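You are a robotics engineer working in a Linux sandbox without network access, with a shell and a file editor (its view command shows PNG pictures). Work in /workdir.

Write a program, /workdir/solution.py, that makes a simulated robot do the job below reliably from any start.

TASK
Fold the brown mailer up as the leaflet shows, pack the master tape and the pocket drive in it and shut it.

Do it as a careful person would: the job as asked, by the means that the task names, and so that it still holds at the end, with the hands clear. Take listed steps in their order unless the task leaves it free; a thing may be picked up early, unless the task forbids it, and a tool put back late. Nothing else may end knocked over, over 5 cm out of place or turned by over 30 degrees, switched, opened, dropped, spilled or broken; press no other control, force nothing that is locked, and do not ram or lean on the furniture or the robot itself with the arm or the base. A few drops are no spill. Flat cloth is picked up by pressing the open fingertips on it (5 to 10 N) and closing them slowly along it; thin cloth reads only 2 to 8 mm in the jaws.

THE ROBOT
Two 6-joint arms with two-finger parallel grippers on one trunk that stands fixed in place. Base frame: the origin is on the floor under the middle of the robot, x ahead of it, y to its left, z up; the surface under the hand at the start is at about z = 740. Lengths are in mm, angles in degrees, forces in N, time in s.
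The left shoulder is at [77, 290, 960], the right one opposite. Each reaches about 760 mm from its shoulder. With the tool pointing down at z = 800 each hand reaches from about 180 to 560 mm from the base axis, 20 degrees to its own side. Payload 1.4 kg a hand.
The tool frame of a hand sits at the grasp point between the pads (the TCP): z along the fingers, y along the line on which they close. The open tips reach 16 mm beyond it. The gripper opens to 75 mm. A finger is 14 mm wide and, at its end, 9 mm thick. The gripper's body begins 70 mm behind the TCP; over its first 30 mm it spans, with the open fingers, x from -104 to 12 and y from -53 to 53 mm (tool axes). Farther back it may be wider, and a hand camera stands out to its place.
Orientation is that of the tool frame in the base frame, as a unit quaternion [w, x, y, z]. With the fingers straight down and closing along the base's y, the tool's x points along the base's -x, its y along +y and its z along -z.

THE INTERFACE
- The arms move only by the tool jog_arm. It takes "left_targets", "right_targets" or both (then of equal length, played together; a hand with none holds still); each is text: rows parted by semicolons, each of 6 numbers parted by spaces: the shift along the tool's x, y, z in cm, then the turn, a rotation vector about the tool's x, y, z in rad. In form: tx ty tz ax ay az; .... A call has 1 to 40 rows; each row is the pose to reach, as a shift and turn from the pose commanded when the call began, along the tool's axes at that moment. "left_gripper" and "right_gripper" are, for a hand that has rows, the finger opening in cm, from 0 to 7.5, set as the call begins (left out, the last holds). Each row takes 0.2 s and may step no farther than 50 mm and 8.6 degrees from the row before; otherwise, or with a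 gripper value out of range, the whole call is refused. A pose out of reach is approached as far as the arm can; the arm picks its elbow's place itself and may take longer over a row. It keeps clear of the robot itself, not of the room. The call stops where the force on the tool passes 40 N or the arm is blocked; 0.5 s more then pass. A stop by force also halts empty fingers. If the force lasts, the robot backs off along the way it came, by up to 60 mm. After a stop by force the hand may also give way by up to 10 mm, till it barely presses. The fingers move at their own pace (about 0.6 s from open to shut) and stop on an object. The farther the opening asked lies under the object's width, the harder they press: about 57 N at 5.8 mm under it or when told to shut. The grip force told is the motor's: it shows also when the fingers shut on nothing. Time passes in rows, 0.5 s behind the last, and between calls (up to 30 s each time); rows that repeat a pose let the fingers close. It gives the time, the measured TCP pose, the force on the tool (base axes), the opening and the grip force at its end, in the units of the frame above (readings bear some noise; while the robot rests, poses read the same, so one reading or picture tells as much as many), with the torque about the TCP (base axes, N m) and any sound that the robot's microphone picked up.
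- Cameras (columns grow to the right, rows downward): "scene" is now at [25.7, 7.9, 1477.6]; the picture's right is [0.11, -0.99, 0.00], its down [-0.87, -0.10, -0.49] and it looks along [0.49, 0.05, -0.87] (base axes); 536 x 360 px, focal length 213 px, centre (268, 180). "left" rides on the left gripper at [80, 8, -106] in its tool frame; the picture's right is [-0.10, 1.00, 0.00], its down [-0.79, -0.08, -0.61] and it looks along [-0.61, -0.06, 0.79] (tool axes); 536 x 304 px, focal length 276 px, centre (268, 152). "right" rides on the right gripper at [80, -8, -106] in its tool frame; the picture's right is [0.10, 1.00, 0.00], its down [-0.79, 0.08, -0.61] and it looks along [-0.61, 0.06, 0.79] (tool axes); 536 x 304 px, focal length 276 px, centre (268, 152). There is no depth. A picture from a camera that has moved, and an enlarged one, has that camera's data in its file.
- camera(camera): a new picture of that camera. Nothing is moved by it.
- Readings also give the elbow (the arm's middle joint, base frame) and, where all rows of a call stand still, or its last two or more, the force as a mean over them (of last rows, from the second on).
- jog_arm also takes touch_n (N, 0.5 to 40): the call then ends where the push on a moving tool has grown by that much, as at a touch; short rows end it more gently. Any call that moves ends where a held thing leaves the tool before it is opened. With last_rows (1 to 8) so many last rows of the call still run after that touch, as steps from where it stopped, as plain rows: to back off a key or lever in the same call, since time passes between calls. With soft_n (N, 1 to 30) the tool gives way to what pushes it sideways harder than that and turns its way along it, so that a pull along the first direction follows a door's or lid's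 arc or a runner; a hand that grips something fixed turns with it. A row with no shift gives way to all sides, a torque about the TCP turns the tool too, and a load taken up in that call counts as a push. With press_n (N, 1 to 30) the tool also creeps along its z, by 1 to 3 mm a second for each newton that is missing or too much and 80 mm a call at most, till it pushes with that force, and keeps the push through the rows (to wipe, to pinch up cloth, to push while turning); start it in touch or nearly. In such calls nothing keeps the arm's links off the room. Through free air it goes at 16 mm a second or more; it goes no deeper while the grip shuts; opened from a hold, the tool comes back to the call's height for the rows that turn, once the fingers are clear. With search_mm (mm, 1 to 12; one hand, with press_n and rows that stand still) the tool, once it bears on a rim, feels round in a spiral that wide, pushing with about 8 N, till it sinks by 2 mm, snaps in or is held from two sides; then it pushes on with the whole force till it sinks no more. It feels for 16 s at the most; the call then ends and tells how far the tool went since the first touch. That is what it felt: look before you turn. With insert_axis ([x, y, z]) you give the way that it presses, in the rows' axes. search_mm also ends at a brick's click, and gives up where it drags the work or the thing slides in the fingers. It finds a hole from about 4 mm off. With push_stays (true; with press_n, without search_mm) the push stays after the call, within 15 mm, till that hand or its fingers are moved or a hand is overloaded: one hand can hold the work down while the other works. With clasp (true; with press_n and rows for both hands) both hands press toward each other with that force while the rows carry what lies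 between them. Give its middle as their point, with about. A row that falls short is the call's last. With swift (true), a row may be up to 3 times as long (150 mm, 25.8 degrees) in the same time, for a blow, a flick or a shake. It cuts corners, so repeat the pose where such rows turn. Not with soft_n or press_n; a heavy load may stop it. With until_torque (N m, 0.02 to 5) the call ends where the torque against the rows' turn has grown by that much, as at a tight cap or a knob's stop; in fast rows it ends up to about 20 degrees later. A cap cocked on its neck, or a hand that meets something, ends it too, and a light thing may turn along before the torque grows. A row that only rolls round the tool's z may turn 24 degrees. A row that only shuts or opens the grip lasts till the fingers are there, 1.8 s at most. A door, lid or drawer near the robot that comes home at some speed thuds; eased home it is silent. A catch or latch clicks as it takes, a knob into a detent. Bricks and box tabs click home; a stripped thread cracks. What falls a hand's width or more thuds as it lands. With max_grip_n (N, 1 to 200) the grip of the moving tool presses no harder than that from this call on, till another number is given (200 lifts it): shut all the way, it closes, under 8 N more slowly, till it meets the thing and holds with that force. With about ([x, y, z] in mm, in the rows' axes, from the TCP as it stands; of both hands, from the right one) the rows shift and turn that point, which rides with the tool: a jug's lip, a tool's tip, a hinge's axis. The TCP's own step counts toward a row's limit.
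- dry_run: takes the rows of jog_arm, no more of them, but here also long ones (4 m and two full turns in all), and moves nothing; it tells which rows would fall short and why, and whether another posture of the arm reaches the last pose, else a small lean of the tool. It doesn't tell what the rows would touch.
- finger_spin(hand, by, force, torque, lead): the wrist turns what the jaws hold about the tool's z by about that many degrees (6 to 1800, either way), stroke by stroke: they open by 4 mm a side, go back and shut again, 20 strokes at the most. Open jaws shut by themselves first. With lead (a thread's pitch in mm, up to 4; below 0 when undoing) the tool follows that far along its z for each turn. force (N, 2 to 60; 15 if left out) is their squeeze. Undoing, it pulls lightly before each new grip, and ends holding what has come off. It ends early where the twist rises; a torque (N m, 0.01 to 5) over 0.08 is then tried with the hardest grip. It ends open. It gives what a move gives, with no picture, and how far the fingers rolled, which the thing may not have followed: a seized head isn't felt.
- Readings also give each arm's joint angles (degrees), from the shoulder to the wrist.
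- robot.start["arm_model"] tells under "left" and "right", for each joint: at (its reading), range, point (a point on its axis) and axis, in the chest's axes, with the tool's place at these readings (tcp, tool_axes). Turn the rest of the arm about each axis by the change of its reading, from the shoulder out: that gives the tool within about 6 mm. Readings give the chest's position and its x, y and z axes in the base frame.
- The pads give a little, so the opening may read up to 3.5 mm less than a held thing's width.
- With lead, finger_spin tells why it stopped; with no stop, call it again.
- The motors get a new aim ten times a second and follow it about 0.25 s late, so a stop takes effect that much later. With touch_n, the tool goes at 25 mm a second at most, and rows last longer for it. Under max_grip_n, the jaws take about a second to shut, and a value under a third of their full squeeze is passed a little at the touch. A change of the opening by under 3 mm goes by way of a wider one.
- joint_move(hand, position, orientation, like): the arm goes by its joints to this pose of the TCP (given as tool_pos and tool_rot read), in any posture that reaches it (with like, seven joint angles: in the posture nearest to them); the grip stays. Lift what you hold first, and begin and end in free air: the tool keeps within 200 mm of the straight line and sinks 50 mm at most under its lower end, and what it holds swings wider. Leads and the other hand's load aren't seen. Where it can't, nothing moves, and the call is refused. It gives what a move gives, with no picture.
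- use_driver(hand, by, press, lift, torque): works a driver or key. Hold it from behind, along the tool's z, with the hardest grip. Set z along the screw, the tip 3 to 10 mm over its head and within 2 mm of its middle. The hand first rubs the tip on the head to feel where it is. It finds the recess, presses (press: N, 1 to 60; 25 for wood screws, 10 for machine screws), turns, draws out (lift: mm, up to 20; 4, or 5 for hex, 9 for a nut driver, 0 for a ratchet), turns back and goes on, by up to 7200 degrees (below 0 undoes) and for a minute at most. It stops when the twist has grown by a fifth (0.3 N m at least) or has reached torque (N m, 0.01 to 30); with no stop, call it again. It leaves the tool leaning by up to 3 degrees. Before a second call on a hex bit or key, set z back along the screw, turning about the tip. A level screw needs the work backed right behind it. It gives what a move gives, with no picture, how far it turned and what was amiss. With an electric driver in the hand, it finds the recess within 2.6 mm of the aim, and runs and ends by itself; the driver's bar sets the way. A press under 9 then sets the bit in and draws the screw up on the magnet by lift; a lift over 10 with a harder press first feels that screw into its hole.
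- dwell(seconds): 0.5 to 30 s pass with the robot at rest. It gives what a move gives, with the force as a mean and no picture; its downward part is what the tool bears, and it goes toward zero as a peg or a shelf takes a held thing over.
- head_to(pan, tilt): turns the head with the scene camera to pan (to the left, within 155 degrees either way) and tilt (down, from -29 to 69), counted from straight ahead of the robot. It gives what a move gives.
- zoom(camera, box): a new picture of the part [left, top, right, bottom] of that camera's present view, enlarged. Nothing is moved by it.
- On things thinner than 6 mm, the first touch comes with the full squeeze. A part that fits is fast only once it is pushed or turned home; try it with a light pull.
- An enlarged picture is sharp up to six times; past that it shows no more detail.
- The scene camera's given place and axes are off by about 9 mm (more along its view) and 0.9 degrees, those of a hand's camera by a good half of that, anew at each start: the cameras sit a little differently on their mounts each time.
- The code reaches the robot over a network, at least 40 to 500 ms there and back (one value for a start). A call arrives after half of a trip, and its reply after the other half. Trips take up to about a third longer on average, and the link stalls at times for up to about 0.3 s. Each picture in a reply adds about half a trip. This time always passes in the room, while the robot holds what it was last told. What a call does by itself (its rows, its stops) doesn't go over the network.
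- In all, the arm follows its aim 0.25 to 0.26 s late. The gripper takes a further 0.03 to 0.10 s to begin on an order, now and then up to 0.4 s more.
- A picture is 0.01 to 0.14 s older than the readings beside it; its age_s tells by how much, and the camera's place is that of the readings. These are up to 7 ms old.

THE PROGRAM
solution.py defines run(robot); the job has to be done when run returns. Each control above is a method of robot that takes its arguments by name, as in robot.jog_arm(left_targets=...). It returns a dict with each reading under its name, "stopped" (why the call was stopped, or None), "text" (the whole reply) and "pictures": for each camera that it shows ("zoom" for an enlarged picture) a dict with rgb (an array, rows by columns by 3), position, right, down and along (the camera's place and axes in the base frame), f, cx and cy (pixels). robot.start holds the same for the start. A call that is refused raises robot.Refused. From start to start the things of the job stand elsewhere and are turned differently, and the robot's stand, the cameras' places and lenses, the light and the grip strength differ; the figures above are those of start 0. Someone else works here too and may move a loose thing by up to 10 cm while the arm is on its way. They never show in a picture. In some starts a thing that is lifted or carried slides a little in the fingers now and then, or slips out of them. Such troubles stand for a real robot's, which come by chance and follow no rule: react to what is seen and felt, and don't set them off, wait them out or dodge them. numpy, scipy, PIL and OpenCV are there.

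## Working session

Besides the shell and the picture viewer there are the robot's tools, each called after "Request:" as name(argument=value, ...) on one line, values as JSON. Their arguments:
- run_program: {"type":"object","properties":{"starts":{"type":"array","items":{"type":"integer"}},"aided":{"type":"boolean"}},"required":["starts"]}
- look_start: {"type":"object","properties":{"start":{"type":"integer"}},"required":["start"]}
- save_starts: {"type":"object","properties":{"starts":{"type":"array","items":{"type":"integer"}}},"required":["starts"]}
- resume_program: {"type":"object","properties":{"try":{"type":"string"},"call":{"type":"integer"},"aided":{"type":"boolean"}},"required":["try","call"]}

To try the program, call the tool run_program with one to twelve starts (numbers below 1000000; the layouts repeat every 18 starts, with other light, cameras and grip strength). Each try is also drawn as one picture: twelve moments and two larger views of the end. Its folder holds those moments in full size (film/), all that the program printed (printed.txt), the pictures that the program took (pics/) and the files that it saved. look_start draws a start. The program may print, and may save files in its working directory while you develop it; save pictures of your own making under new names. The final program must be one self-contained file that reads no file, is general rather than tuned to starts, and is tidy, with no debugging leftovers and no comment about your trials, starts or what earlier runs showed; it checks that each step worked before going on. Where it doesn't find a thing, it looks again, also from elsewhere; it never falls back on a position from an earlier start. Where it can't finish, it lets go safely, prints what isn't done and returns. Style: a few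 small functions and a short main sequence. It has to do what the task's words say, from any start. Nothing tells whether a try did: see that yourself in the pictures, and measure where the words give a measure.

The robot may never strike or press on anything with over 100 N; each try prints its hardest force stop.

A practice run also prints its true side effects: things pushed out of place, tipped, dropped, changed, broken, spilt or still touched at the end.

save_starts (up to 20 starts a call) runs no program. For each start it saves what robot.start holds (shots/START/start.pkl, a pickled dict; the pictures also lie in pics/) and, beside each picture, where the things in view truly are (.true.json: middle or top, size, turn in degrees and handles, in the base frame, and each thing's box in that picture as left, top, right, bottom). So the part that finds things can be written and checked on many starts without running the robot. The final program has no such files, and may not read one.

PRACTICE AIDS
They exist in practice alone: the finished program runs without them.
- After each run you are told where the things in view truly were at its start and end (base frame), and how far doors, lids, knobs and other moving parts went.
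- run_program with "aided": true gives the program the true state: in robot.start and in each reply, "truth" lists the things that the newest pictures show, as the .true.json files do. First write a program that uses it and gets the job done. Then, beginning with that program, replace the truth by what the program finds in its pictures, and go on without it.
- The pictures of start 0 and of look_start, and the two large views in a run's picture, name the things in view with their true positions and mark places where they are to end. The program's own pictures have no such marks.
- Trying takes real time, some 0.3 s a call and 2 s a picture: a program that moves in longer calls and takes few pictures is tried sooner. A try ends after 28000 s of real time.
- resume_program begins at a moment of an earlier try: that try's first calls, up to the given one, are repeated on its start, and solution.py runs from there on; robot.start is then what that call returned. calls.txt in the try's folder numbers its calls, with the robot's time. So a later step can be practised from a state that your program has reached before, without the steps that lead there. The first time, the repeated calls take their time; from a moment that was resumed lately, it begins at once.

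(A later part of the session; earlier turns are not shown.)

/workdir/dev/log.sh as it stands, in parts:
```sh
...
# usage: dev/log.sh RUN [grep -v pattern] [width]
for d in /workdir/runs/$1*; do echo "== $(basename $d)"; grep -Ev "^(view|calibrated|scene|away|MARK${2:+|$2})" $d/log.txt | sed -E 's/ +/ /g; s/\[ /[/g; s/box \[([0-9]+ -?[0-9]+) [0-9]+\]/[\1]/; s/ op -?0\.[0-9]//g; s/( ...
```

```bash
cd /workdir; for s in 3 15; do echo "== $s"; awk '/MARK tray/{p=1} p' runs/049_start$s/log.txt | sed -E 's/ +/ /g' | cut -c1-170 | head -60; done
```

```text
== 3
MARK tray 319
saw #320 master tape 0.46 [368.7 10. 743.9] 92 err [-250.3 174. ] 10 tilt 0
saw #321 pocket drive 0.11 [389.7 55. 760.9] -90 err [-117.3 296. ] -73 tilt 0
saw #323 pocket drive 0.79 [ 504.5 -238.5 740.9] -17 err [-2.5 2.5] -0 tilt 0
saw #326 pocket drive 0.77 [ 498. -239. 740.9] -16 err [-9. 2.] 1 tilt 0
gripped #328 t=694 box [398 21 741] -92/0 R [260.2 107.1 9.2] F [ 0.1 -0.1 -0.9] op 44.9
lowered #330 t=703 box [378 222 741] -142/0 l=2 fw=86 R [-30. 6.5 74. ] F [ 2.4 4.1 -12. ] op 44.9
look #335 fit 0.10 box [368.8 34.8 740.9] -88.8 err [ -10.2 -188.2] 54.2 tilt 0 fw=85(86) bw=89(87?) rfe=97(89) rbe=82(89?) row=88(90) rwt=91(80) riw=89(99) lfe=101(89) l
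look #336 fit 0.21 box [306.8 -42.2 740.9] -129.7 err [ -72.2 -265.2] 13.3 tilt 0 fw=85(86) bw=86(87?) rfe=95(89) rbe=83(89?) row=89(90) rwt=91(80) riw=89(99) lfe=98(89) 
look #340 fit 0.10 box [366.7 33.8 740.9] -91.8 err [ -12.3 -189.2] 51.2 tilt 0 fw=86(86) bw=87(87?) rfe=97(89?) rbe=82(89?) row=88(90) rwt=91(80) riw=89(99) lfe=100(89?)
look #341 fit 0.20 box [301.9 -39. 740.9] -133.4 err [ -77.1 -262. ] 9.6 tilt 0 fw=85(86) bw=87(87?) rfe=95(89?) rbe=83(89?) row=90(90?) rwt=90(80) riw=90(99) lfe=99(89) 
look #345 fit 0.10 box [367.2 32.7 740.9] -93.0 err [ -11.8 -190.3] 50.0 tilt 0 fw=85(86) bw=87(87?) rfe=97(89) rbe=82(89?) row=88(90?) rwt=91(80) riw=89(99) lfe=100(89?)
look #346 fit 0.17 box [310.3 -47.8 740.9] -133.6 err [ -68.7 -270.8] 9.4 tilt 0 fw=85(86) bw=87(87?) rfe=95(89?) rbe=82(89?) row=89(90?) rwt=92(80) riw=89(99) lfe=98(89)
look #350 fit 0.09 box [366.3 37.4 740.9] -91.7 err [ -12.7 -185.6] 51.3 tilt 0 fw=86(86) bw=87(87?) rfe=97(89?) rbe=82(89?) row=88(90) rwt=91(80) riw=89(99) lfe=101(89?)
look #351 fit 0.24 box [309.2 -44.1 740.9] -132.8 err [ -69.8 -267.1] 10.2 tilt 0 fw=85(86) bw=86(87?) rfe=94(89?) rbe=83(89?) row=89(90?) rwt=90(80) riw=89(99) lfe=98(89
GAVE UP Failed the mailer is not to be made out
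== 15
MARK tray 390
saw #391 master tape 0.44 [367.3 31.3 743.3] 88 err [-175.7 185.3] 4 tilt 0
saw #393 master tape 0.76 [ 543.5 -162.5 740.3] 83 err [ 0.5 -8.5] -1 tilt 0
saw #396 master tape 0.72 [ 547. -161. 740.3] 83 err [ 4. -7.] -1 tilt 0
gripped #398 t=705 box [385 39 741] -90/0 R [189.9 160.2 12.7] F [-0.2 0.2 -1.8] op 56.3
FAILED a pose is out of reach of the right hand #400 t=708 box [385 39 741] -90/0 R [191.3 158. 12. ] F [-0.4 0.5 -1.4] op 74.8 L [-237.3 -83.3 190. ] F [-0. -0.1 0.2] op
look #403 fit 0.93 box [390.8 32.2 740.3] -90.6 err [ 5.8 -6.8] -0.6 tilt 0 fw=88(89?) bw=89(88?) rfe=97(89) rbe=87(89?) row=89(90) rwt=93(80) riw=92(99?) lfe=98(89) lbe=
saw #404 master tape 0.44 [367.3 30.7 743.3] 88 err [-175.7 185.7] 4 tilt 0
saw #406 master tape 0.77 [ 544.5 -163.5 740.3] 83 err [ 1.5 -8.5] -1 tilt 0
saw #409 master tape 0.73 [ 547. -162. 740.3] 83 err [ 4. -7.] -1 tilt 0
gripped #411 t=734 box [385 39 741] -90/0 R [191.1 160.4 12.2] F [-0.3 0.4 -1.7] op 56.4 LIMIT {'right': (8, [11, 46, 36, 88, 89, 109])}
FAILED a pose is out of reach of the right hand #413 t=737 box [385 39 741] -90/0 R [192.4 157.4 8.3] F [ 0.1 -0.2 0. ] op 74.8 L [-236.7 -83.4 190.1] F [ 0. -0.1 0.1] op
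look #416 fit 0.94 box [390.8 32.1 740.3] -90.6 err [ 5.8 -6.9] -0.6 tilt 0 fw=88(89?) bw=89(88?) rfe=98(89) rbe=87(89?) row=89(90) rwt=93(80) riw=91(99?) lfe=98(89) lbe=
saw #417 master tape 0.44 [367.3 31.6 743.3] 88 err [-175.7 188.6] 4 tilt 0
saw #419 master tape 0.78 [ 544.5 -165.5 740.3] 83 err [ 1.5 -8.5] -1 tilt 0
saw #422 master tape 0.73 [ 547. -163. 740.3] 83 err [ 4. -6.] -1 tilt 0
gripped #424 t=763 box [385 39 741] -90/0 R [192.6 159.1 8.5] F [ 0.1 -0.1 -0.5] op 56.5 LIMIT {'right': (7, [11, 46, 37, 88, 89, 109])}
FAILED a pose is out of reach of the right hand #426 t=767 box [385 39 741] -90/0 R [192.6 158. 8.6] F [ 0.1 -0.2 0. ] op 74.3 L [-236.8 -83.3 190.1] F [ 0. -0.1 0.1] op 
look #429 fit 0.94 box [390.8 32.3 740.3] -90.6 err [ 5.8 -6.7] -0.6 tilt 0 fw=88(89?) bw=89(88?) rfe=98(89) rbe=87(89?) row=88(90) rwt=93(80) riw=91(99?) lfe=99(89) lbe=
saw #430 master tape 0.44 [367.3 30.8 743.3] 88 err [-174.7 188.8] 4 tilt 0
saw #432 master tape 0.78 [ 543.5 -166.5 740.3] 83 err [ 1.5 -8.5] -1 tilt 0
saw #435 master tape 0.73 [ 547. -164. 740.3] 83 err [ 5. -6.] -1 tilt 0
gripped #437 t=792 box [385 39 741] -90/0 R [193.6 160.1 8.3] F [ 0. 0.2 -0.7] op 56.4 LIMIT {'right': (7, [11, 45, 37, 88, 89, 109])}
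FAILED a pose is out of reach of the right hand #439 t=796 box [385 39 741] -90/0 R [193.5 157.6 9.4] F [ 0. 0.1 -0.4] op 74.9 L [-236.6 -83.3 190.1] F [ 0. -0.1 0.1] op 
look #442 fit 0.93 box [390.8 32.1 740.3] -90.6 err [ 5.8 -6.9] -0.6 tilt 0 fw=88(89?) bw=89(88?) rfe=98(89) rbe=87(89?) row=89(90) rwt=93(80) riw=91(99?) lfe=98(89) lbe=
saw #443 master tape 0.44 [367.3 31.6 743.3] 88 err [-174.7 190.6] 4 tilt 0
saw #445 master tape 0.78 [ 543.5 -167.5 740.3] 83 err [ 1.5 -8.5] -1 tilt 0
saw #448 master tape 0.73 [ 546. -165. 740.3] 83 err [ 4. -6.] -1 tilt 0
gripped #450 t=822 box [385 39 741] -90/0 R [194.6 157.7 10.4] F [-0.2 0.4 -1.3] op 56.7 LIMIT {'right': (7, [11, 46, 37, 88, 89, 109])}
FAILED a pose is out of reach of the right hand #452 t=825 box [385 39 741] -90/0 R [196. 156.5 10.5] F [-0.3 0.2 -0.8] op 74.5 L [-236.8 -83.4 190.1] F [ 0. -0.1 0.1] op
look #455 fit 0.93 box [390.8 32.3 740.3] -90.6 err [ 5.8 -6.7] -0.6 tilt 0 fw=88(89?) bw=89(88?) rfe=98(89) rbe=87(89?) row=88(90) rwt=93(80) riw=91(99?) lfe=99(89) lbe=
saw #456 master tape 0.44 [367.3 30.8 743.3] 88 err [-173.7 191.8] 4 tilt 0
saw #458 master tape 0.79 [ 542.5 -168.5 740.3] 83 err [ 1.5 -7.5] -1 tilt 0
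saw #461 master tape 0.74 [ 545. -167. 740.3] 83 err [ 4. -6.] -1 tilt 0
gripped #463 t=851 box [385 39 741] -90/0 R [195.7 156.6 9.1] F [ 0. 0.1 -0.8] op 56.7 LIMIT {'right': (7, [11, 45, 38, 88, 89, 109])}
FAILED a pose is out of reach of the right hand #465 t=854 box [385 39 741] -90/0 R [196.7 157.2 10.7] F [-0.2 0.2 -0.8] op 74.5 L [-235.8 -83.5 190. ] F [-0.1 -0. 0.3] o
look #468 fit 0.93 box [390.8 32.2 740.3] -90.6 err [ 5.8 -6.8] -0.6 tilt 0 fw=88(89?) bw=89(88?) rfe=98(89) rbe=87(89?) row=88(90) rwt=93(80) riw=91(99?) lfe=99(89) lbe=
saw #469 master tape 0.44 [367.3 31.7 743.3] 88 err [-174.7 193.7] 4 tilt 0
GAVE UP Failed could not pack the master tape
```

```bash
cd /workdir; for s in 16; do echo "== $s"; awk '/MARK ears/{p=1} p' runs/049_start$s/log.txt | sed -E 's/ +/ /g; s/box \[([0-9]+ -?[0-9]+) [0-9]+\]/[\1]/; s/([0-9])\.[0-9]?([] ])/\1\2/g' | cut -c1-150 | head -150; done
```

```text
== 16
MARK ears 179
carried #185 t=463 [383 28] -91/0 L [-29 -50 34] F [-0 -0 0] op 2.5
look #191 fit 0.95 box [385 23 740] -91 err [ 2 -4] -0 tilt 0 fw=86(86?) bw=66(66?) rfe=99(99) rbe=85(85?) lfe=96(96) lbe=88(87) llw=10(11)
held #196 t=483 [393 25] -90/0 fw=86 bw=92 l=-2 L [-50 53 87] F [ -0 1 -15 ] op 2 LIMIT {'left': (1, [3, 43, 50, 88, 34, -70])}
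look #197 fit 0.97 box [395 20 740] -90 err [ 2 -4] -0 tilt 0 fw=85(86) bw=92(92) rfe=99(99?) rbe=85(85) lfe=96(95) lbe=87(87) llw=10(-0)
touch #200 t=491 [393 25] -90/0 row=1 R [217 -27 -2] F [-5 -0 -3] op 0 L [-53 44 87] F [ -0 1 -15] op 2.2
lift #201 t=494 [393 25] -91/0 row=40 R [162 -28 96] F [-2 0 0] op 0 L [-54 45 87] F [ -0 1 -15 ] op 2.2
look #204 fit 0.98 box [395 20 740] -90 err [ 2 -4] 0 tilt 0 fw=85(86) bw=92(92) rfe=99(98?) rbe=85(85) row=12(13?) lfe=96(95) lbe=87(87) llw=10(0)
roll 63 22 #206 t=506 [393 25] -91/0 row=69 rwt=9 riw=7 fw=86? bw=91 l=-1 llw=0 R [150 -11 95 ] F [-0 -0 0] op 61.7
roll 90 71 #207 t=508 [393 25] -91/0 row=90 rwt=53 riw=15 fw=86 bw=91 l=-1 llw=0 R [80 -9 73 ] F [-1 -0 -3 ] op 61.7
roll 90 152 #208 t=510 [393 25] -91/0 row=90 rwt=98 riw=62 fw=86 bw=91 l=-0 llw=0 R [ 93 -11 27] F [ 2 -0 -1] op 62.2
deep #210 t=512 [393 25] -91/0 row=89 rwt=96 riw=55 fw=86 bw=91 R [ 74 -10 21] F [ 0 1 -2] op 45.7
shut #211 t=514 [393 25] -90/0 row=90 rwt=70 riw=110 fw=86 bw=91 R [ 79 -10 21] F [-0 1 -3] op 8.1
loaded #215 t=519 [393 25] -90/0 row=90 rwt=69 riw=111 R [ 82 -10 34] F [ 0 -1 -19] op 8.4
ease 14 #216 t=520 [393 25] -90/0 row=90 rwt=69 riw=111 R [ 81 -10 34] F [ 0 -1 -19] op 8.4
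ease 11 #217 t=521 [393 25] -90/0 row=90 rwt=69 riw=111 R [ 81 -10 34] F [ 0 -1 -19] op 8.4
ease 9 #218 t=522 [393 25] -90/0 row=90 rwt=69 riw=111 R [ 82 -10 34] F [ 0 -1 -19] op 8.4
ease 7 #219 t=523 [393 25] -90/0 row=90 rwt=69 riw=111 R [ 82 -10 34] F [ 0 -1 -19] op 8.4
ease 6 #220 t=524 [393 25] -90/0 row=90 rwt=69 riw=111 R [ 82 -10 34] F [ 0 -1 -19] op 8.4
ease 4 #221 t=525 [393 25] -90/0 row=90 rwt=69 riw=111 R [ 82 -10 34] F [ 0 -1 -19] op 8.4
shut #223 t=528 [393 25] -90/0 row=90 rwt=69 riw=111 fw=86 bw=91 R [81 -9 34] F [-0 0 0] op 8.4
loaded #227 t=534 [393 24] -90/0 row=90 rwt=70 riw=110 R [ 81 -10 34] F [ 0 -1 -19 ] op 9.1
ease 14 #228 t=534 [393 24] -90/0 row=90 rwt=70 riw=110 R [ 83 -10 33] F [ 0 -2 -18] op 9.1
ease 11 #229 t=536 [393 24] -90/0 row=90 rwt=70 riw=110 R [ 83 -10 33] F [ 0 -2 -18] op 9.1
ease 9 #230 t=537 [392 24] -90/0 row=90 rwt=70 riw=110 R [ 83 -10 33] F [ 0 -2 -18] op 9.1
ease 7 #231 t=538 [392 24] -90/0 row=90 rwt=71 riw=109 R [ 83 -10 33] F [ 0 -2 -18] op 9.1
ease 6 #232 t=539 [392 24] -90/0 row=90 rwt=71 riw=109 R [ 83 -10 33] F [ 0 -2 -18] op 9.1
ease 4 #233 t=540 [392 24] -90/0 row=90 rwt=71 riw=109 R [ 83 -10 33] F [ 0 -2 -18] op 9.1
shut #235 t=543 [392 24] -90/0 row=90 rwt=72 riw=108 fw=86 bw=91 R [81 -9 34 ] F [-0 -0 0] op 8.6
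loaded #239 t=548 [392 24] -90/0 row=90 rwt=69 riw=111 R [ 82 -11 37] F [ 0 -0 -21] op 8.5
ease 14 #240 t=549 [392 24] -90/0 row=90 rwt=69 riw=111 R [ 82 -11 37] F [ 0 -0 -21] op 8.5
ease 11 #241 t=550 [392 24] -90/0 row=90 rwt=69 riw=111 R [ 82 -11 37] F [ 0 -0 -21] op 8.5
ease 9 #242 t=551 [392 24] -90/0 row=90 rwt=69 riw=111 R [ 82 -11 37] F [ 0 -0 -21] op 8.5
ease 7 #243 t=552 [392 24] -90/0 row=90 rwt=69 riw=111 R [ 82 -11 37] F [ 0 -0 -21] op 8.5
ease 6 #244 t=553 [392 24] -90/0 row=90 rwt=69 riw=111 R [ 82 -11 37] F [ 0 -0 -21] op 8.5
ease 4 #245 t=554 [392 24] -90/0 row=90 rwt=69 riw=111 R [ 82 -11 37] F [ 0 -0 -21] op 8.5
shut #247 t=556 [392 24] -90/0 row=90 rwt=69 riw=111 fw=86 bw=91 R [ 80 -10 37] F [ 0 -0 0] op 8.4
stroke #251 t=561 [392 24] -90/0 row=90 rwt=69 riw=111 R [80 -9 38] F [ -0 1 -14] op 8.5
stroke #252 t=562 [392 24] -90/0 row=90 rwt=69 riw=111 R [81 -9 38] F [ -0 1 -17] op 8.5
stroke #253 t=563 [392 24] -90/0 row=90 rwt=69 riw=111 R [81 -9 38] F [ -0 0 -21] op 8.5
shut #255 t=566 [392 24] -90/0 row=90 rwt=69 riw=111 fw=86 bw=91 R [81 -9 37] F [-0 -0 0] op 8.5
stroke #259 t=572 [392 24] -90/0 row=90 rwt=70 riw=108 R [80 -8 38] F [ -0 0 -15] op 9.9
stroke #260 t=573 [392 24] -90/0 row=90 rwt=70 riw=108 R [ 81 -11 30] F [ 0 -1 -14] op 10.1
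stroke #261 t=574 [392 24] -90/0 row=90 rwt=70 riw=108 R [ 82 -12 26] F [ 0 -2 -16] op 10.4
shut #263 t=577 [391 24] -90/0 row=90 rwt=70 riw=108 fw=86 bw=91 R [ 80 -11 26 ] F [ 0 -0 0] op 9.2
 TEXT#267 heard: click
stroke #267 t=582 [391 24] -90/0 row=90 rwt=81 riw=100 R [ 80 -13 32] F [ 0 -0 -10] op 10.1
shut #268 t=584 [391 24] -90/0 row=90 rwt=81 riw=100 fw=86 bw=91 R [ 80 -13 30] F [ 0 -0 1 ] op 9.8
look #275 fit 0.97 box [391 19 740] -90 err [ 2 -4] 0 tilt 0 fw=85(86?) bw=91(91?) rfe=97(90) rbe=85(90?) row=88(90) rwt=89(80) riw=90(99?) lfe=96(95)
held #280 t=605 [391 24] -91/0 fw=86 bw=91 l=-0 R [60 52 94] F [ -0 -0 -15] op 2.4
look #281 fit 0.96 box [393 20 740] -91 err [ 2 -4 ] 0 tilt 0 fw=85(86) bw=92(91) rfe=97(90) rbe=85(90) row=89(90) rwt=90(80) riw=90(99) lfe=96(95?) l
touch #284 t=613 [391 24] -91/0 low=1 L [-216 -24 -2] F [ 5 0 -3] op 0 R [60 51 94 ] F [ -0 -0 -15] op 2.4
lift #285 t=616 [390 23] -90/0 low=1? L [-162 -26 97 ] F [2 0 0] op 0 R [60 51 93] F [ -0 -0 -15] op 2.4
look #288 fit 0.96 box [393 19 740] -90 err [ 2 -4] 0 tilt 0 fw=85(86) bw=92(91) rfe=97(90) rbe=85(90) row=88(90) rwt=90(80) riw=90(99) lfe=96(95?) lb
roll 64 22 #290 t=628 [389 22] -89/0 low=59 lwt=12 liw=10 fw=86? bw=91 l=0 llw=7 L [-166 -12 91] F [ 3 -0 0] op 61.5
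roll 90 71 #291 t=630 [388 9] -90/0 low=59 lwt=93 liw=10 fw=86? bw=91? l=9 llw=10 L [-89 -11 65] F [ 2 -1 0] op 61.9
roll 90 152 #292 t=632 [388 9] -90/0 low=82 lwt=83 liw=24 fw=86? bw=91? l=-2 llw=10 L [-63 -14 56 ] F [ -1 13 -22] op 61.9
deep #294 t=634 [391 11] -91/0 low=80 lwt=76 liw=33 fw=88? bw=91? L [-60 -9 60] F [-2 2 -2] op 46.0
shut #295 t=636 [391 11] -92/0 low=84 lwt=89 liw=21 fw=88? bw=91? L [-70 -3 67 ] F [ 0 3 -6] op 0.0
loaded #299 t=641 [392 12] -92/0 low=70 lwt=85 liw=26 L [-66 -4 59] F [ 2 9 -35 ] op 0.0
ease 14 #300 t=642 [392 12] -92/0 low=70 lwt=85 liw=26 L [-66 -4 59] F [ 2 9 -35 ] op 0.0
ease 11 #301 t=643 [392 12] -92/0 low=70 lwt=85 liw=26 L [-66 -4 59] F [ 2 9 -35 ] op 0.0
ease 9 #302 t=644 [392 12] -92/0 low=70 lwt=85 liw=26 L [-66 -4 59] F [ 2 9 -35 ] op 0.0
ease 7 #303 t=645 [392 12] -92/0 low=70 lwt=85 liw=26 L [-66 -4 59] F [ 2 9 -34] op 0.0
ease 6 #304 t=646 [392 12] -92/0 low=70 lwt=85 liw=26 L [-66 -4 59] F [ 2 9 -34] op 0.0
ease 4 #305 t=647 [392 12] -92/0 low=70 lwt=85 liw=26 L [-66 -4 59] F [ 2 9 -34] op 0.0
shut #307 t=650 [392 12] -92/0 low=70 lwt=83 liw=26 fw=88? bw=91? L [-68 0 67] F [ 0 0 -3] op 0.0
loaded #311 t=655 [393 12] -92/0 low=70 lwt=84 liw=26 L [-65 -2 59] F [ 3 9 -34] op 0.2
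ease 14 #312 t=656 [393 12] -92/0 low=70 lwt=84 liw=26 L [-65 -2 59] F [ 3 9 -34] op 0.2
ease 11 #313 t=657 [393 12] -92/0 low=70 lwt=84 liw=26 L [-65 -2 59] F [ 3 9 -34] op 0.1
ease 9 #314 t=658 [393 12] -92/0 low=70 lwt=84 liw=26 L [-65 -2 59] F [ 3 9 -34] op 0.1
ease 7 #315 t=659 [393 12] -92/0 low=70 lwt=84 liw=26 L [-65 -2 59] F [ 3 9 -34] op 0.1
ease 6 #316 t=660 [393 12] -92/0 low=70 lwt=84 liw=26 L [-65 -2 59] F [ 3 9 -34] op 0.1
ease 4 #317 t=661 [393 12] -92/0 low=70 lwt=84 liw=26 L [-65 -2 59] F [ 3 9 -34] op 0.1
shut #319 t=664 [393 12] -92/0 low=71 lwt=82 liw=27 fw=88? bw=91? L [-66 3 67] F [ 1 1 -4 ] op 0.0
loaded #323 t=670 [393 12] -92/0 low=68 lwt=73 liw=40 L [-58 -0 59] F [ 1 8 -32] op 0.0
ease 14 #324 t=671 [393 12] -92/0 low=68 lwt=73 liw=40 L [-58 -0 59] F [ 1 8 -32] op 0.0
ease 11 #325 t=672 [393 12] -92/0 low=68 lwt=73 liw=40 L [-58 -0 59] F [ 1 8 -32] op 0.0
ease 9 #326 t=673 [393 12] -92/0 low=68 lwt=73 liw=40 L [-58 -0 59] F [ 1 8 -32] op 0.0
ease 7 #327 t=674 [393 12] -92/0 low=68 lwt=73 liw=40 L [-58 -0 59] F [ 1 8 -32] op 0.0
ease 6 #328 t=675 [393 12] -92/0 low=68 lwt=73 liw=40 L [-58 -0 59] F [ 1 8 -32] op 0.0
ease 4 #329 t=676 [393 12] -92/0 low=68 lwt=73 liw=40 L [-58 -0 59] F [ 1 7 -32] op 0.0
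shut #331 t=679 [393 13] -92/0 low=70 lwt=78 liw=32 fw=88? bw=91? L [-59 6 67] F [ 0 0 -3] op 0.0
stroke #335 t=684 [394 13] -92/0 low=73 lwt=77 liw=35 L [-57 5 63 ] F [ 3 9 -26] op 0.1
stroke #336 t=685 [394 13] -92/0 low=74 lwt=77 liw=35 L [-56 4 61] F [ 3 8 -28] op 0.1
stroke #337 t=686 [394 13] -92/0 low=74 lwt=77 liw=35 L [-57 3 59] F [ 3 8 -31] op 0.1
shut #339 t=689 [394 13] -92/0 low=75 lwt=81 liw=30 fw=88? bw=91? L [-59 7 66] F [ 0 0 -2] op 0.1
stroke #343 t=694 [394 13] -92/0 low=73 lwt=76 liw=37 L [-56 5 61] F [ 3 9 -27] op 0.0
stroke #344 t=695 [394 13] -92/0 low=73 lwt=76 liw=37 L [-56 4 60] F [ 3 9 -30] op 0.0
stroke #345 t=696 [394 13] -92/0 low=73 lwt=74 liw=39 L [-57 2 59] F [ 3 9 -34] op 0.0
shut #347 t=699 [394 13] -92/0 low=74 lwt=81 liw=30 fw=88? bw=91? L [-58 8 66 ] F [ 1 0 -2] op 0.0
stroke #351 t=704 [394 13] -92/0 low=74 lwt=70 liw=44 L [-54 8 63] F [ 2 7 -24] op 0.0
stroke #352 t=705 [394 13] -92/0 low=74 lwt=70 liw=45 L [-54 7 60] F [ 2 6 -25] op 0.0
stroke #353 t=706 [394 13] -92/0 low=74 lwt=67 liw=48 L [-54 6 59] F [ 2 7 -29 ] op 0.0
shut #355 t=709 [394 13] -92/0 low=74 lwt=77 liw=35 fw=88? bw=91? L [-56 10 65] F [ 0 -0 -2] op 0.0
stroke #359 t=714 [395 14] -93/0 low=73 lwt=69 liw=46 L [-55 8 60] F [ 3 7 -27] op 0.0
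stroke #360 t=715 [395 14] -93/0 low=74 lwt=67 liw=48 L [-54 5 58] F [ 3 8 -31] op 0.0
 TEXT#361 left hand out of reach, approached as far as the arm can: row 2 (row 2: the arm would meet the robot's body; short by 9 mm and 2 degrees)
stroke #361 t=717 [395 14] -93/0 low=74 lwt=64 liw=52 L [-53 5 58] F [ 2 8 -36] op 0.0
shut #363 t=719 [395 14] -93/0 low=72 lwt=71 liw=34 fw=88? bw=91? L [-52 14 71] F [ 1 1 -5] op 0.0
stroke #367 t=724 [395 14] -93/0 low=78 lwt=64 liw=54 L [-47 11 63] F [ 4 7 -22] op 0.0
stroke #368 t=726 [395 14] -93/0 low=82 lwt=67 liw=50 L [-43 11 61] F [ 3 6 -23] op 0.0
stroke #369 t=727 [395 14] -93/0 low=83 lwt=66 liw=51 L [-42 10 58] F [ 2 5 -24] op 0.0
shut #371 t=729 [395 14] -93/0 low=76 lwt=72 liw=34 fw=91 bw=91? L [-43 14 69 ] F [ 1 2 -5] op 0.0
stroke #375 t=734 [396 14] -93/0 low=76 lwt=36 liw=85 L [-38 12 60] F [ 2 5 -24 ] op 0.0
stroke #376 t=735 [396 14] -93/0 low=77 lwt=30 liw=92 L [-39 9 55] F [ 2 3 -25] op 0.0
stroke #377 t=736 [396 14] -93/0 low=78 lwt=26 liw=97 L [-39 7 52] F [ 1 3 -29 ] op 0.0
backed #380 t=744 [396 16] -94/0 low=32 lwt=40 liw=42 L [-147 -4 88] F [-1 -1 0] op 62.0
look #388 fit 0.97 box [398 11 740] -93 err [ 2 -4 ] -0 tilt 0 fw=90(91?) bw=89(88?) rfe=97(90) rbe=85(89?) row=88(90) rwt=89(80) riw=90(99) lfe=91(90
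carried #394 t=767 [384 28] -91/0 L [-27 -50 34] F [-0 -0 0] op 2.5
look #400 fit 0.96 box [386 23 740] -90 err [ 2 -4] 0 tilt 0 fw=90(91?) bw=89(88?) rfe=97(90) rbe=85(89?) row=89(90) rwt=89(80) riw=90(99?) lfe=90(90)
held #405 t=786 [384 29] -91/0 fw=91 bw=88 l=2 R [59 54 93] F [ -0 -0 -15] op 2.4
look #406 fit 0.97 box [386 24 740] -91 err [ 2 -4] -0 tilt 0 fw=90(91) bw=89(88) rfe=97(90) rbe=85(89) row=89(90) rwt=89(80) riw=90(99) lfe=90(90?) l
flatten #408 t=793 [386 30] -92/3 llw=-24 l=5 bw=88 L [-107 62 122 ] F [ 0 2 -1] op 0.0
flat #409 t=794 [386 30] -92/3 llw=-3 l=6 bw=88 L [-149 5 141] F [ 0 0 -0] op 0.0
look #411 fit 0.96 box [389 25 740] -92 err [ 3 -4 ] -0 tilt 3 fw=94(91) bw=89(88) rfe=97(90) rbe=85(89) row=88(90) rwt=89(80) riw=90(99) lfe=90(90?) 
roll 71 102 #413 t=804 [385 29] -92/0 low=62 lwt=58 liw=56 fw=91? bw=88? l=6 llw=-3 L [-99 -15 59] F [ 0 1 -2] op 62.0
roll 90 121 #414 t=806 [385 29] -92/0 low=82 lwt=46 liw=69 fw=91? bw=88? l=-2 llw=-3 L [-72 -12 52] F [ 0 6 -12] op 62.1
roll 90 152 #415 t=808 [385 29] -92/0 low=84 lwt=32 liw=83 fw=91 bw=88? l=-2 llw=-3 L [-71 -12 51] F [ -1 11 -20] op 62.4
deep #417 t=810 [385 29] -92/0 low=87 lwt=26 liw=90 fw=91 bw=88? L [-64 -10 53] F [-2 1 -1] op 47.3
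jam #418 t=816 [386 29] -92/0 low=91 lwt=-13 liw=130 fw=91 bw=88? L [-66 -9 53] F [-2 1 -0] op 32.2
shut #419 t=817 [384 28] -91/1 low=91 lwt=-11 liw=130 fw=91 bw=88? L [-64 -11 55] F [-1 2 -1] op 31.4
loaded #423 t=825 [385 27] -91/0 low=90 lwt=57 liw=122 L [-72 -12 37] F [ 0 2 -22] op 8.4
ease 14 #424 t=826 [385 27] -91/0 low=90 lwt=60 liw=120 L [-72 -12 37 ] F [ 0 2 -22] op 8.4
ease 11 #425 t=827 [385 27] -91/0 low=90 lwt=60 liw=120 L [-72 -12 36] F [ 0 2 -22 ] op 8.4
ease 9 #426 t=828 [385 27] -91/0 low=90 lwt=60 liw=119 L [-72 -12 36] F [ 0 2 -22 ] op 8.4
ease 7 #427 t=829 [385 27] -91/0 low=90 lwt=60 liw=119 L [-72 -12 36] F [ 0 2 -22 ] op 8.4
ease 6 #428 t=830 [385 27] -91/0 low=90 lwt=60 liw=119 L [-72 -12 36] F [ 0 2 -22 ] op 8.4
ease 4 #429 t=831 [385 27] -91/0 low=90 lwt=60 liw=119 L [-72 -12 36] F [ 0 2 -22 ] op 8.4
shut #431 t=833 [385 27] -91/0 low=90 lwt=60 liw=120 fw=91? bw=88? L [-76 -7 39] F [ 1 0 -1] op 8.3
loaded #435 t=839 [386 27] -91/0 low=90 lwt=54 liw=123 L [-72 -12 35] F [ -0 0 -19] op 8.8
ease 14 #436 t=840 [386 27] -91/0 low=90 lwt=55 liw=122 L [-72 -11 35] F [ -0 0 -19] op 9.3
ease 11 #437 t=841 [386 27] -91/0 low=90 lwt=56 liw=122 L [-72 -11 35] F [ -0 0 -19] op 9.3
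ease 9 #438 t=842 [386 27] -91/0 low=90 lwt=56 liw=122 L [-72 -11 35] F [ -0 0 -19] op 9.3
ease 7 #439 t=844 [386 27] -91/0 low=90 lwt=56 liw=122 L [-72 -11 35] F [ -0 0 -19] op 9.3
ease 6 #440 t=844 [386 27] -91/0 low=90 lwt=56 liw=122 L [-73 -11 35] F [ -0 0 -19] op 9.3
ease 4 #441 t=846 [386 27] -91/0 low=90 lwt=56 liw=122 L [-73 -11 35] F [ -0 0 -19] op 9.3
shut #443 t=848 [386 28] -92/0 low=90 lwt=57 liw=121 fw=91? bw=88? L [-76 -7 37] F [ 1 -0 -1 ] op 9.2
loaded #447 t=853 [385 27] -91/0 low=90 lwt=58 liw=121 L [-73 -12 35] F [ -0 1 -19] op 8.1
ease 14 #448 t=854 [385 27] -91/0 low=90 lwt=59 liw=120 L [-73 -12 34] F [ -0 0 -19] op 8.1
ease 11 #449 t=855 [385 27] -91/0 low=90 lwt=59 liw=120 L [-73 -12 34] F [ -0 0 -19] op 8.1
ease 9 #450 t=856 [385 27] -91/0 low=90 lwt=59 liw=120 L [-73 -12 34] F [ -0 0 -19] op 8.1
ease 7 #451 t=857 [385 27] -91/0 low=90 lwt=59 liw=120 L [-73 -12 34] F [ -0 0 -19] op 8.1
ease 6 #452 t=858 [385 27] -91/0 low=90 lwt=59 liw=120 L [-73 -12 34] F [ -0 0 -19] op 8.1
ease 4 #453 t=859 [385 27] -91/0 low=90 lwt=59 liw=120 L [-73 -12 34] F [ -0 0 -19] op 8.1
shut #455 t=862 [385 27] -91/0 low=90 lwt=60 liw=120 fw=91? bw=88? L [-76 -7 37] F [ 0 -0 -0] op 8.3
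stroke #459 t=867 [385 27] -91/0 low=90 lwt=56 liw=121 L [-74 -12 28] F [-0 -0 -7] op 10.7
stroke #460 t=868 [385 27] -91/0 low=90 lwt=57 liw=120 L [-74 -15 24] F [-1 -1 -7] op 10.9
shut #462 t=871 [385 28] -92/0 low=90 lwt=58 liw=121 fw=91 bw=88? L [-77 -12 24] F [ 0 -0 -0] op 8.0
stroke #466 t=876 [384 28] -91/0 low=90 lwt=54 liw=122 L [-74 -15 28] F [ -0 0 -10] op 11.3
```

```bash
cd /workdir; for d in runs/049_*; do echo "== $d"; awk '/MARK ears/{p=1} /MARK tray/{p=0} p' $d/log.txt | grep -E "^(roll|deep|shut|jam|loaded|ease|stroke|  TEXT.*click|flat|held)" | sed -E 's/ +/ /g; s/#[0-9]+ t=[0-9]+ box \[[^]]*\] [-0-9]+\/[0-9]\??//; s/ fw=[^ ]+ bw=[^ ]+//; s/[rl]ow=//; s/[rl]wt=//; s/[rl]iw=//; s/([0-9])\.[0-9]?([] ])/\1\2/g; s/LIMIT.*//; s/ +/ /g; s/\[ /[/g; s/ \]/]/g' | awk '/^ease/{last=$0; next} {if(last)print last; last=""; print}' | head -${N:-42} | tr '\n' ';' ; echo; done | cut -c1-2600
```

```text
== runs/049_start0
held l=-2 L [-55 55 90] F [-1 -1 -14] op 2.3;roll 64 22 71 8 7 l=0 llw=-1 R [149 -14 94] F [-0 0 -0] op 61.6;roll 90 71 90 54 14 l=0 llw=-1 R [81 -12 71] F [-1 0 -3] op 61.7;roll 90 152 89 96 63 l=0 llw=-1 R [93 -12 26] F [2 -0 -1] op 61.9;deep 89 94 57 R [73 -11 18] F [0 1 -1] op 46.0;shut 90 69 111 R [79 -10 18] F [-0 1 -1] op 8.2;loaded 90 68 112 R [78 -12 31] F [0 -0 -17] op 8.3;ease 4 90 68 112 R [78 -11 31] F [0 -0 -17] op 8.3;shut 90 68 112 R [80 -11 32] F [-0 0 -0] op 8.3;loaded 90 72 109 R [78 -12 31] F [0 -0 -17] op 9.2;ease 14 90 73 107 R [79 -12 31] F [0 -0 -17] op 9.2; TEXT#219 heard: click;ease 11 90 80 100 R [78 -12 30] F [0 -1 -16] op 9.4;shut 90 80 100 R [80 -11 31] F [-0 0 -0] op 9.5;held l=1 R [57 47 89] F [0 0 -14] op 2.0;flatten llw=-29 l=2 bw=91 L [-104 62 123] F [0 2 -1] op 0.0;flat llw=-4 l=2 bw=91 L [-150 5 139] F [0 0 0]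 op 0.0;roll 64 22 70 8 7 l=1 llw=-4 L [-147 -9 96] F [0 -0 0] op 61.8;roll 90 71 90 55 13 l=1 llw=-4 L [-78 -8 73] F [0 -0 -2] op 61.8;roll 90 152 89 96 62 l=1 llw=-4 L [-89 -12 29] F [-1 0 -3] op 61.8;deep 89 94 57 L [-73 -12 23] F [-0 1 -2] op 46.1;shut 90 68 112 L [-76 -11 24] F [0 1 -3] op 8.3;loaded 90 69 111 L [-78 -15 31] F [0 -0 -19] op 8.1;ease 4 90 69 111 L [-77 -15 32] F [0 -0 -19] op 8.1;shut 90 69 111 L [-76 -14 33] F [0 1 -1] op 8.1;loaded 90 70 110 L [-78 -13 32] F [0 -0 -18] op 8.5;ease 4 90 70 110 L [-79 -13 32] F [0 -0 -18] op 8.4;shut 90 70 110 L [-76 -12 34] F [0 0 -1] op 8.5;loaded 90 68 112 L [-75 -14 33] F [0 -0 -19] op 9.2;ease 4 90 68 112 L [-75 -14 33] F [0 -0 -19] op 9.2;shut 90 69 111 L [-75 -14 34] F [-0 1 -1] op 9.3;stroke 90 68 112 L [-74 -13 34] F [0 1 -13] op 8.7;stroke 90 69 111 L [-75 -13 34] F [1 1 -16] op 8.7;stroke 90 71 109 L [-76 -13 33] F [1 1 -19] op 8.8;shut 90 72 108 L [-76 -13 33] F [0 0 -0] op 8.7;stroke 90 70 110 L [-75 -11 36] F [1 2 -16] op 8.8;stroke 90 70 110 L [-77 -10 36] F [1 2 -20] op 9.0;stroke 90 72 108 L [-78 -12 35] F [1 1 -23] op 9.0;shut 90 74 106 L [-77 -10 36] F [0 0 -1] op 9.1;stroke 90 69 111 L [-74 -9 39] F [0 2 -15] op 8.7;stroke 90 69 111 L [-74 -9 38] F [1 2 -18] op 8.7;stroke 90 69 111 L [-74 -10 38] F [1 2 -22] op 8.7;
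== runs/049_start1
held l=-2 L [-55 52 88] F [-1 -0 -15] op 2 ;roll 64 22 70 8 7 l=1 llw=0 R [148 -9 95] F [-0 -0 1] op 61.8;roll 90 71 90 52 14 l=1 llw=0 R [79 -8 73] F [-1 0 -3] op 61.8;roll 90 152 89 97 61 l=1 llw=0 R [90 -12 27] F [2 -0 -2] op 62.3;deep 89 95 56 R [72 -10 19] F [0 0 -0] op 46.0;shut 90 67 113 R [79 -9 20] F [-0 1 -1] op 8.4;loaded 90 69 111 R [80 -13 28] F [0 -1 -15] op 8.4;ease 4 90 69 111 R [79 -13 28] F [0 -1 -15] op 8.4;shut 90 69 111 R [79 -11 30] F [-0 0 -0] op 8.4;loaded 90 70 110 R [80 -12 32] F [0 -0 -18] op 8.7;ease 4 90 70 110 R [80 -12 32] F [0 -0 -18] op 8.7;shut 90 70 110 R [81 -9 34] F [-0 -0 -0] op 8.8;loaded 90 69 111 R [78 -13 34] F [0 0 -19] op 8.6;ease 4 90 69 111 R [78 -13 34] F [0 0 -19] op 8.6;shut 90 69 111 R [79 -13 35] F [0 0 -0] op 8.6;stroke 90 69 111 R [79 -12 35] F [-0 2 -13] op 8.7;stroke 90 69 111 R [79 -12 35] F [-0 2 -16] op 8.7;stroke 90 69 111 R [78 -13 34] F [-0 2 -19] op 8.7;shut 90 69 111 R [79 -13 35] F [-0 0 -0] op 8.7;stroke 90 70 109 R [78 -12 35] F [-0 2 -15] op 9.2;stroke 90 71 109 R [78 -12 35] F [-0 2 -18] op 9.2;stroke 90 72 108 R [80 -14 33] F [-0 1 -22] op 9.1;shut 90 73 107 R [81 -11 35] F [-0 0 -0] op 8.8;stroke 90 70 110 R [78 -8 40] F [-0 2 -14] op 8.8;stroke 90 70 110 R [78 -8 39] F [-0 2 -17] op 8.8;stroke 90 70 110 R [79 -8 39] F [-0 2 -21] op 8.8;shut 90 70 110 R [80 -9 40] F [-0 0 -0] op 8.8; TEXT#249 heard: click;stroke 90 81 100 R [79 -9 37] F [-1 1 -18] op 9.4;shut 90 81 100 R [81 -7 38] F [-0 -0 0] op 9.1;held l=-0 R [58 51 91] F [-0 0 -14] op 2.2;flatten llw=-27 l=2 bw=91 L [-105 63 122] F [0 2 -0] op 0.0;flat llw=-4 l=2 bw=91 L [-149 4 139] F [0 -0 0] op 0.0;roll 64 22 70 8 8 l=0 llw=-4 L [-147 -10 96] F [0 -0 -0] op 62.2;roll 90 71 90 54 13 l=0 llw=-4 L [-80 -9 74] F [1 0 -4] op 62.2;roll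 90 152 89 96 64 l=0 llw=-4? L [-91 -14 27] F [-1 -0 -2] op 62.1;deep 89 94 59 L [-73 -12 17] F [-0 1 -0] op 46.1;shut 90 69 111 L [-78 -10 18] F [0 0 -1] op 8.6;loaded 90 69 111 L [-77 -15 25] F [-1 -2 -12] op 8.9;ease 4 90 69 111 L [-78 -16 24] F [-1 -3 -12] op 8.9;shut 90 68 112 L [-77 -16 25] F [-0 1 -1] op 8.9;loaded 90 69 111 L [-79 -14 31] F [-0 -0 -18] op 8.8;
== runs/049_start15
held l=0 L [-61 55 86] F [-0 -1 -15] op 2.2;roll 64 25 71 8 7 l=2 llw=0 R [146 -11 95] F [-0 -0 0] op 62.3;roll 90 72 90 56 13 l=2 llw=0 R [79 -10 71] F [-1 0 -3] op 62.3;roll 90 152 89 97 62 l=2 llw=0 R [93 -13 27] F [1 -0 -2] op 62.5;deep 89 95 55 R [72 -13 17] F [0 1 -0] op 46.6;shut 90 68 112 R [79 -13 19] F [-0 1 -2] op 8.5;loaded 90 71 109 R [79 -16 20] F [1 -2 -14] op 9.1;ease 4 90 71 109 R [79 -16 20] F [1 -2 -14] op 9.1;shut 90 72 109 R [78 -17 20] F [0 0 -0] op 8.5;loaded 90 75 105 R [79 -12 32] F [0 -1 -19] op 9.2;ease 4 90 76 104 R [80 -11 32] F [0 -1 -18] op 9.1;shut 90 77 103 R [80 -9 33] F [-0 -0 -0] op 8.7;loaded 90 78 103 R [79 -11 35] F [0 -0 -20] op 8.9;ease 4 90 78 103 R [79 -11 35] F [0 -0 -19] op 8.8;shut 90 77 103 R [78 -10 36] F [0 0 0] op 8.8;stroke 90 77 103 R [78 -12 35] F [-0 1 -12] op 8.5;stroke 90 77 103 R [79 -11 35] F [-0 0 -15] op 8.5;stroke 90 77 103 R [79 -12 35] F [-0 0 -19] op 8.5;shut 90 77 103 R [78 -13 35] F [0 0 -0] op 8.5;stroke 90 78 102 R [79 -13 35] F [-0 0 -14] op 9.0;stroke 90 78 102 R [79 -13 35] F [-0 0 -18] op 9.0;stroke 90 78 102 R [81 -14 35] F [-0 0 -22] op 9.0;shut 90 79 102 R [80 -12 35] F [-0 0 -0] op 9.0;stroke 90 78 102 R [78 -9 41] F [-0 1 -14] op 8.6;stroke 90 78 102 R [78 -9 41] F [-0 1 -17] op 8.6;stroke 90 78 102 R [78 -10 41] F [-0 1 -20] op 8.6;shut 90 78 102 R [78 -10 41] F [0 0 -0] op 8.6;stroke 90 79 101 R [79 -12 38] F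 [-1 1 -18] op 8.7;stroke 90 79 101 R [80 -13 37] F [-1 1 -22] op 8.7; TEXT#268 heard: click;stroke 90 80 100 R [81 -16 32] F [-0 0 -25] op 8.7;shut 90 80 100 R [78 -12 38] F [-0 0 -2] op 8.8;held l=2 R [57 53 92] F [0 -0 -14] op 2.3;flatten llw=-28 l=3 bw=89 L [-106 65 123] F [-0 1 -0] op 0.1;flat llw=-3 l=3 bw=89 L [-151 7 138] F [-0 -0 0] op 0.1;roll 63 26 72 8 7 l=2 llw=-3 L [-147 -7 97] F [0 -0 -0] op 62.0;roll 90 73 90 58 13 l=2 llw=-3 L [-80 -7 71] F [1 -0 -2] op 61.8;roll 90 152 90 99 58 l=2 llw=-3? L [-92 -11 27] F [-2 -0 -1] op 62.1;deep 89 96 52 L [-75 -10 24] F [-0 1 -2] op 46.4;shut 90 68 112 L [-79 -11 25] F [0 1 -3] op 8.3;loaded 90 69 111 L [-82 -12 33] F [-1 -1 -19] op 8.4;ease 4 90 69 111 L [-83 -12 33] F [-1 -1 -19] op 8.4;
== runs/049_start16
held l=-2 L [-50 53 87] F [-0 1 -15] op 2 ;roll 63 22 69 9 7 l=-1 llw=0 R [150 -11 95] F [-0 -0 0] op 61.7;roll 90 71 90 53 15 l=-1 llw=0 R [80 -9 73] F [-1 -0 -3] op 61.7;roll 90 152 90 98 62 l=-0 llw=0 R [93 -11 27] F [2 -0 -1] op 62.2;deep 89 96 55 R [74 -10 21] F [0 1 -2] op 45.7;shut 90 70 110 R [79 -10 21] F [-0 1 -3] op 8.1;loaded 90 69 111 R [82 -10 34] F [0 -1 -19] op 8.4;ease 4 90 69 111 R [82 -10 34] F [0 -1 -19] op 8.4;shut 90 69 111 R [81 -9 34] F [-0 0 0] op 8.4;loaded 90 70 110 R [81 -10 34] F [0 -1 -19] op 9.1;ease 4 90 71 109 R [83 -10 33] F [0 -2 -18] op 9.1;shut 90 72 108 R [81 -9 34] F [-0 -0 0] op 8.6;loaded 90 69 111 R [82 -11 37] F [0 -0 -21] op 8.5;ease 4 90 69 111 R [82 -11 37] F [0 -0 -21] op 8.5;shut 90 69 111 R [80 -10 37] F [0 -0 0] op 8.4;stroke 90 69 111 R [80 -9 38] F [-0 1 -14] op 8.5;stroke 90 69 111 R [81 -9 38] F [-0 1 -17] op 8.5;stroke 90 69 111 R [81 -9 38] F [-0 0 -21] op 8.5;shut 90 69 111 R [81 -9 37] F [-0 -0 0] op 8.5;stroke 90 70 108 R [80 -8 38] F [-0 0 -15] op 9.9;stroke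 90 70 108 R [81 -11 30] F [0 -1 -14] op 10.1;stroke 90 70 108 R [82 -12 26] F [0 -2 -16] op 10.4;shut 90 70 108 R [80 -11 26] F [0 -0 0] op 9.2; TEXT#267 heard: click;stroke 90 81 100 R [80 -13 32] F [0 -0 -10] op 10.1;shut 90 81 100 R [80 -13 30] F [0 -0 1] op 9.8;held l=-0 R [60 52 94] F [-0 -0 -15] op 2.4;roll 64 22 59 12 10 l=0 llw=7 L [-166 -12 91] F [3 -0 0] op 61.5;roll 90 71 59 93 10 l=9 llw=10 L [-89 -11 65] F [2 -1 0] op 61.9;roll 90 152 82 83 24 l=-2 llw=10 L [-63 -14 56] F [-1 13 -22] op 61.9;deep 80 76 33 L [-60 -9 60] F [-2 2 -2] op 46.0;shut 84 89 21 L [-70 -3 67] F [0 3 -6] op 0.0;loaded 70 85 26 L [-66 -4 59] F [2 9 -35] op 0.0;ease 4 70 85 26 L [-66 -4 59] F [2 9 -34] op 0.0;shut 70 83 26 L [-68 0 67] F [0 0 -3] op 0.0;loaded 70 84 26 L [-65 -2 59] F [3 9 -34] op 0.2;ease 4 70 84 26 L [-65 -2 59] F [3 9 -34] op 0.1;shut 71 82 27 L [-66 3 67] F [1 1 -4] op 0.0;loaded 68 73 40 L [-58 -0 59] F [1 8 -32] op 0.0;ease 4 68 73 40 L [-58 -0 59] F [1 7 -32] op 0.0;shut 70 78 32 L [-59 6 67] F [0 0 -3] op 0.0;stroke 73 77 35 L [-57 5 63] F [3 9 -26] op 0.1;
== runs/049_start3
held l=-2 L [-54 51 88] F [-0 0 -14] op 2 ;roll 63 23 68 14 6 l=1 llw=-1 R [149 -12 91] F [-0 -0 1] op 61.6;roll 90 71 90 54 13 l=1 llw=-1 R [80 -11 71] F [-1 -0 -2] op 61.8;roll 90 152 90 98 59 l=1 llw=-1 R [92 -13 26] F [1 -0 -2] op 61.9;deep 89 96 54 R [73 -13 17] F [0 0 -0] op 45.9;shut 90 69 111 R [80 -11 18] F [-0 1 -2] op 8.6;loaded 90 69 111 R [82 -11 34] F [0 -1 -19] op 8.5;ease 4 90 70 111 R [82 -12 34] F [0 -1 -19] op 8.5;shut 90 69 111 R [81 -12 32] F [-0 -0 0] op 8.5;loaded 90 71 108 R [84 -13 32] F [0 -1 -19] op 9.5;ease 4 90 80 101 R [84 -13 31] F [0 -1 -18] op 9.6; TEXT#228 heard: click;shut 90 80 100 R [82 -12 31] F [-0 0 0] op 9.3;held l=2 R [58 53 93] F [-0 -0 -15] op 2.4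;flatten llw=-25 l=5 bw=91 L [-106 65 122] F [0 2 -0] op 0.1;flat llw=-3 l=6 bw=91 L [-149 7 139] F [-0 -0 1] op 0.1;roll 65 22 67 10 9 l=5 llw=-3 L [-148 -9 97] F [0 -0 -0] op 61.5;roll 90 70 90 55 13 l=5 llw=-3 L [-77 -8 75] F [1 0 -3] op 61.5;roll 90 152 90 98 63 l=5 llw=-3? L [-89 -13 29] F [-1 0 -4] op 62.4;deep 89 96 57 L [-74 -13 23] F [-0 2 -3] op 45.7;shut 90 68 112 L [-77 -12 24] F [0 2 -3] op 8.4;loaded 90 69 111 L [-73 -16 26] F [-1 -1 -13] op 8.5;ease 4 90 69 111 L [-73 -16 26] F [-1 -1 -13] op 8.5;shut 90 69 111 L [-75 -15 28] F [0 1 -2] op 8.5;loaded 90 69 111 L [-73 -14 29] F [-0 -1 -15] op 8.6;ease 4 90 69 111 L [-73 -14 29] F [-0 -1 -15] op 8.6;shut 90 69 111 L [-76 -12 32] F [1 1 -2] op 8.6;loaded 90 68 112 L [-70 -17 31] F [-0 0 -18] op 8.8;ease 4 90 68 112 L [-70 -17 30] F [-0 0 -17] op 8.8;shut 90 69 111 L [-73 -15 33] F [0 1 -1] op 9.0;stroke 90 68 112 L [-72 -15 32] F [0 2 -12] op 8.5;stroke 90 68 112 L [-71 -15 32] F [0 2 -15] op 8.5;stroke 90 69 111 L [-71 -16 31] F [1 2 -18] op 8.5;shut 90 69 111 L [-73 -14 34] F [0 1 -2] op 8.5; TEXT#309 heard: click;stroke 90 82 98 L [-71 -15 29] F [0 1 -11] op 10.4;shut 90 82 98 L [-74 -14 30] F [0 -0 -0] op 9.4;
== runs/049_start8
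held l=2 L [-54 54 93] F [-0 -0 -15] op 2.0;roll 62 30 71 8 7 l=4 llw=0 R [145 -9 97] F [-1 0 -0] op 61.9;roll 90 76 90 58 13 l=4 llw=0 R [78 -8 70] F [-1 -0 -3] op 62.0;roll 90 152 89 94 67 l=4 llw=0 R [93 -12 27] F [2 -0 -2] op 62.2;deep 89 92 60 R [74 -10 18] F [0 0 0] op 45.9;shut 90 68 112 R [78 -9 19] F [-0 0 -1] op 8.6;loaded 90 69 111 R [78 -12 30] F [0 -1 -16] op 8.4;ease 4 90 69 111 R [78 -12 30] F [0 -1 -16] op 8.4;shut 90 69 111 R [78 -12 31] F [-0 0 -1] op 8.4;loaded 90 70 110 R [78 -8 37] F [-0 -0 -20] op 8.8;ease 4 90 70 110 R [78 -8 37] F [-0 -0 -20] op 8.8;shut 90 70 110 R [80 -7 37] F [-0 -0 -0] op 8.8;loaded 90 69 111 R [77 -10 38] F [-0 0 -21] op 8.8;ease 4 90 69 111 R [77 -10 38] F [-0 0 -21] op 8.8;shut 90 69 111 R [78 -11 39] F [0 0 -0] op 8.7;stroke 90 69 111 R [77 -9 40] F [-1 2 -16] op 8.9;stroke 90 69 111 R [77 -9 40] F [-1 2 -19] op 8.9;stroke 90 69 111 R [77 -9 39] F [-1 2 -22] op 8.9;shut 90 69 111 R [79 -8 41] F [-0 -0 -0] op 8.9;stroke 90 70 110 R [78 -7 41] F [-1 2 -18] op 8.6;stroke 90 70 110 R [78 -7 41] F [-1 2 -21] op 8.8;stroke 90 70 110 R [78 -8 41] F [-1 2 -26] op 8.8;shut 90 70 110 R [80 -7 42] F [-0 -0 -0] op 8.8;stroke 90 70 110 R [78 -7 42] F [-1 3 -16] op 8.9;stroke 90 70 110 R [77 -9 42] F [-1 3 -20] op 8.9;stroke 90 78 102 R [76 -9 41] F [-1 3 -23] op 9.1;shut 90 78 102 R [78 -10 42] F [-0 0 -0] op 8.4;stroke 90 79 102 R [77 -6 45] F [-2 3 -23] op 8.5; TEXT#258 heard: click;stroke 90 80 100 R [77 -6 45] F [-2 3 -27] op 8.5;shut 90 80 101 R [79 -5 46] F [-0 -0 -0] op 8.5;held l=1 R [58 52 91] F [0 -0 -14] op 2.3;flatten llw=-26 l=2 bw=90 L [-105 61 120] F [-0 2 -0] op 0.0;flat llw=-3 l=2 bw=90 L [-149 8 138] F [-0 -0 1] op 0.0;roll 60 47 67 25 8 l=6 llw=-3 L [-140 -6 92] F [0 -0 0] op 61.6;roll 90 86 90 71 12 l=6 llw=-3 L [-77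 -6 62] F [0 -0 -2] op 61.2;roll 90 152 89 94 63 l=6 llw=-3? L [-91 -12 28] F [-2 -0 -2] op 61.7;deep 89 91 62 L [-75 -11 18] F [-0 0 -1] op 45.5;shut 90 68 112 L [-79 -10 19] F [0 1 -1] op 8.4;loaded 90 69 111 L [-79 -12 34] F [-1 -0 -19] op 8.6;ease 4 90 70 110 L [-81 -12 34] F [-1 -1 -19] op 8.6;shut 90 71 110 L [-79 -11 33] F [-0 0 0] op 8.7;
```

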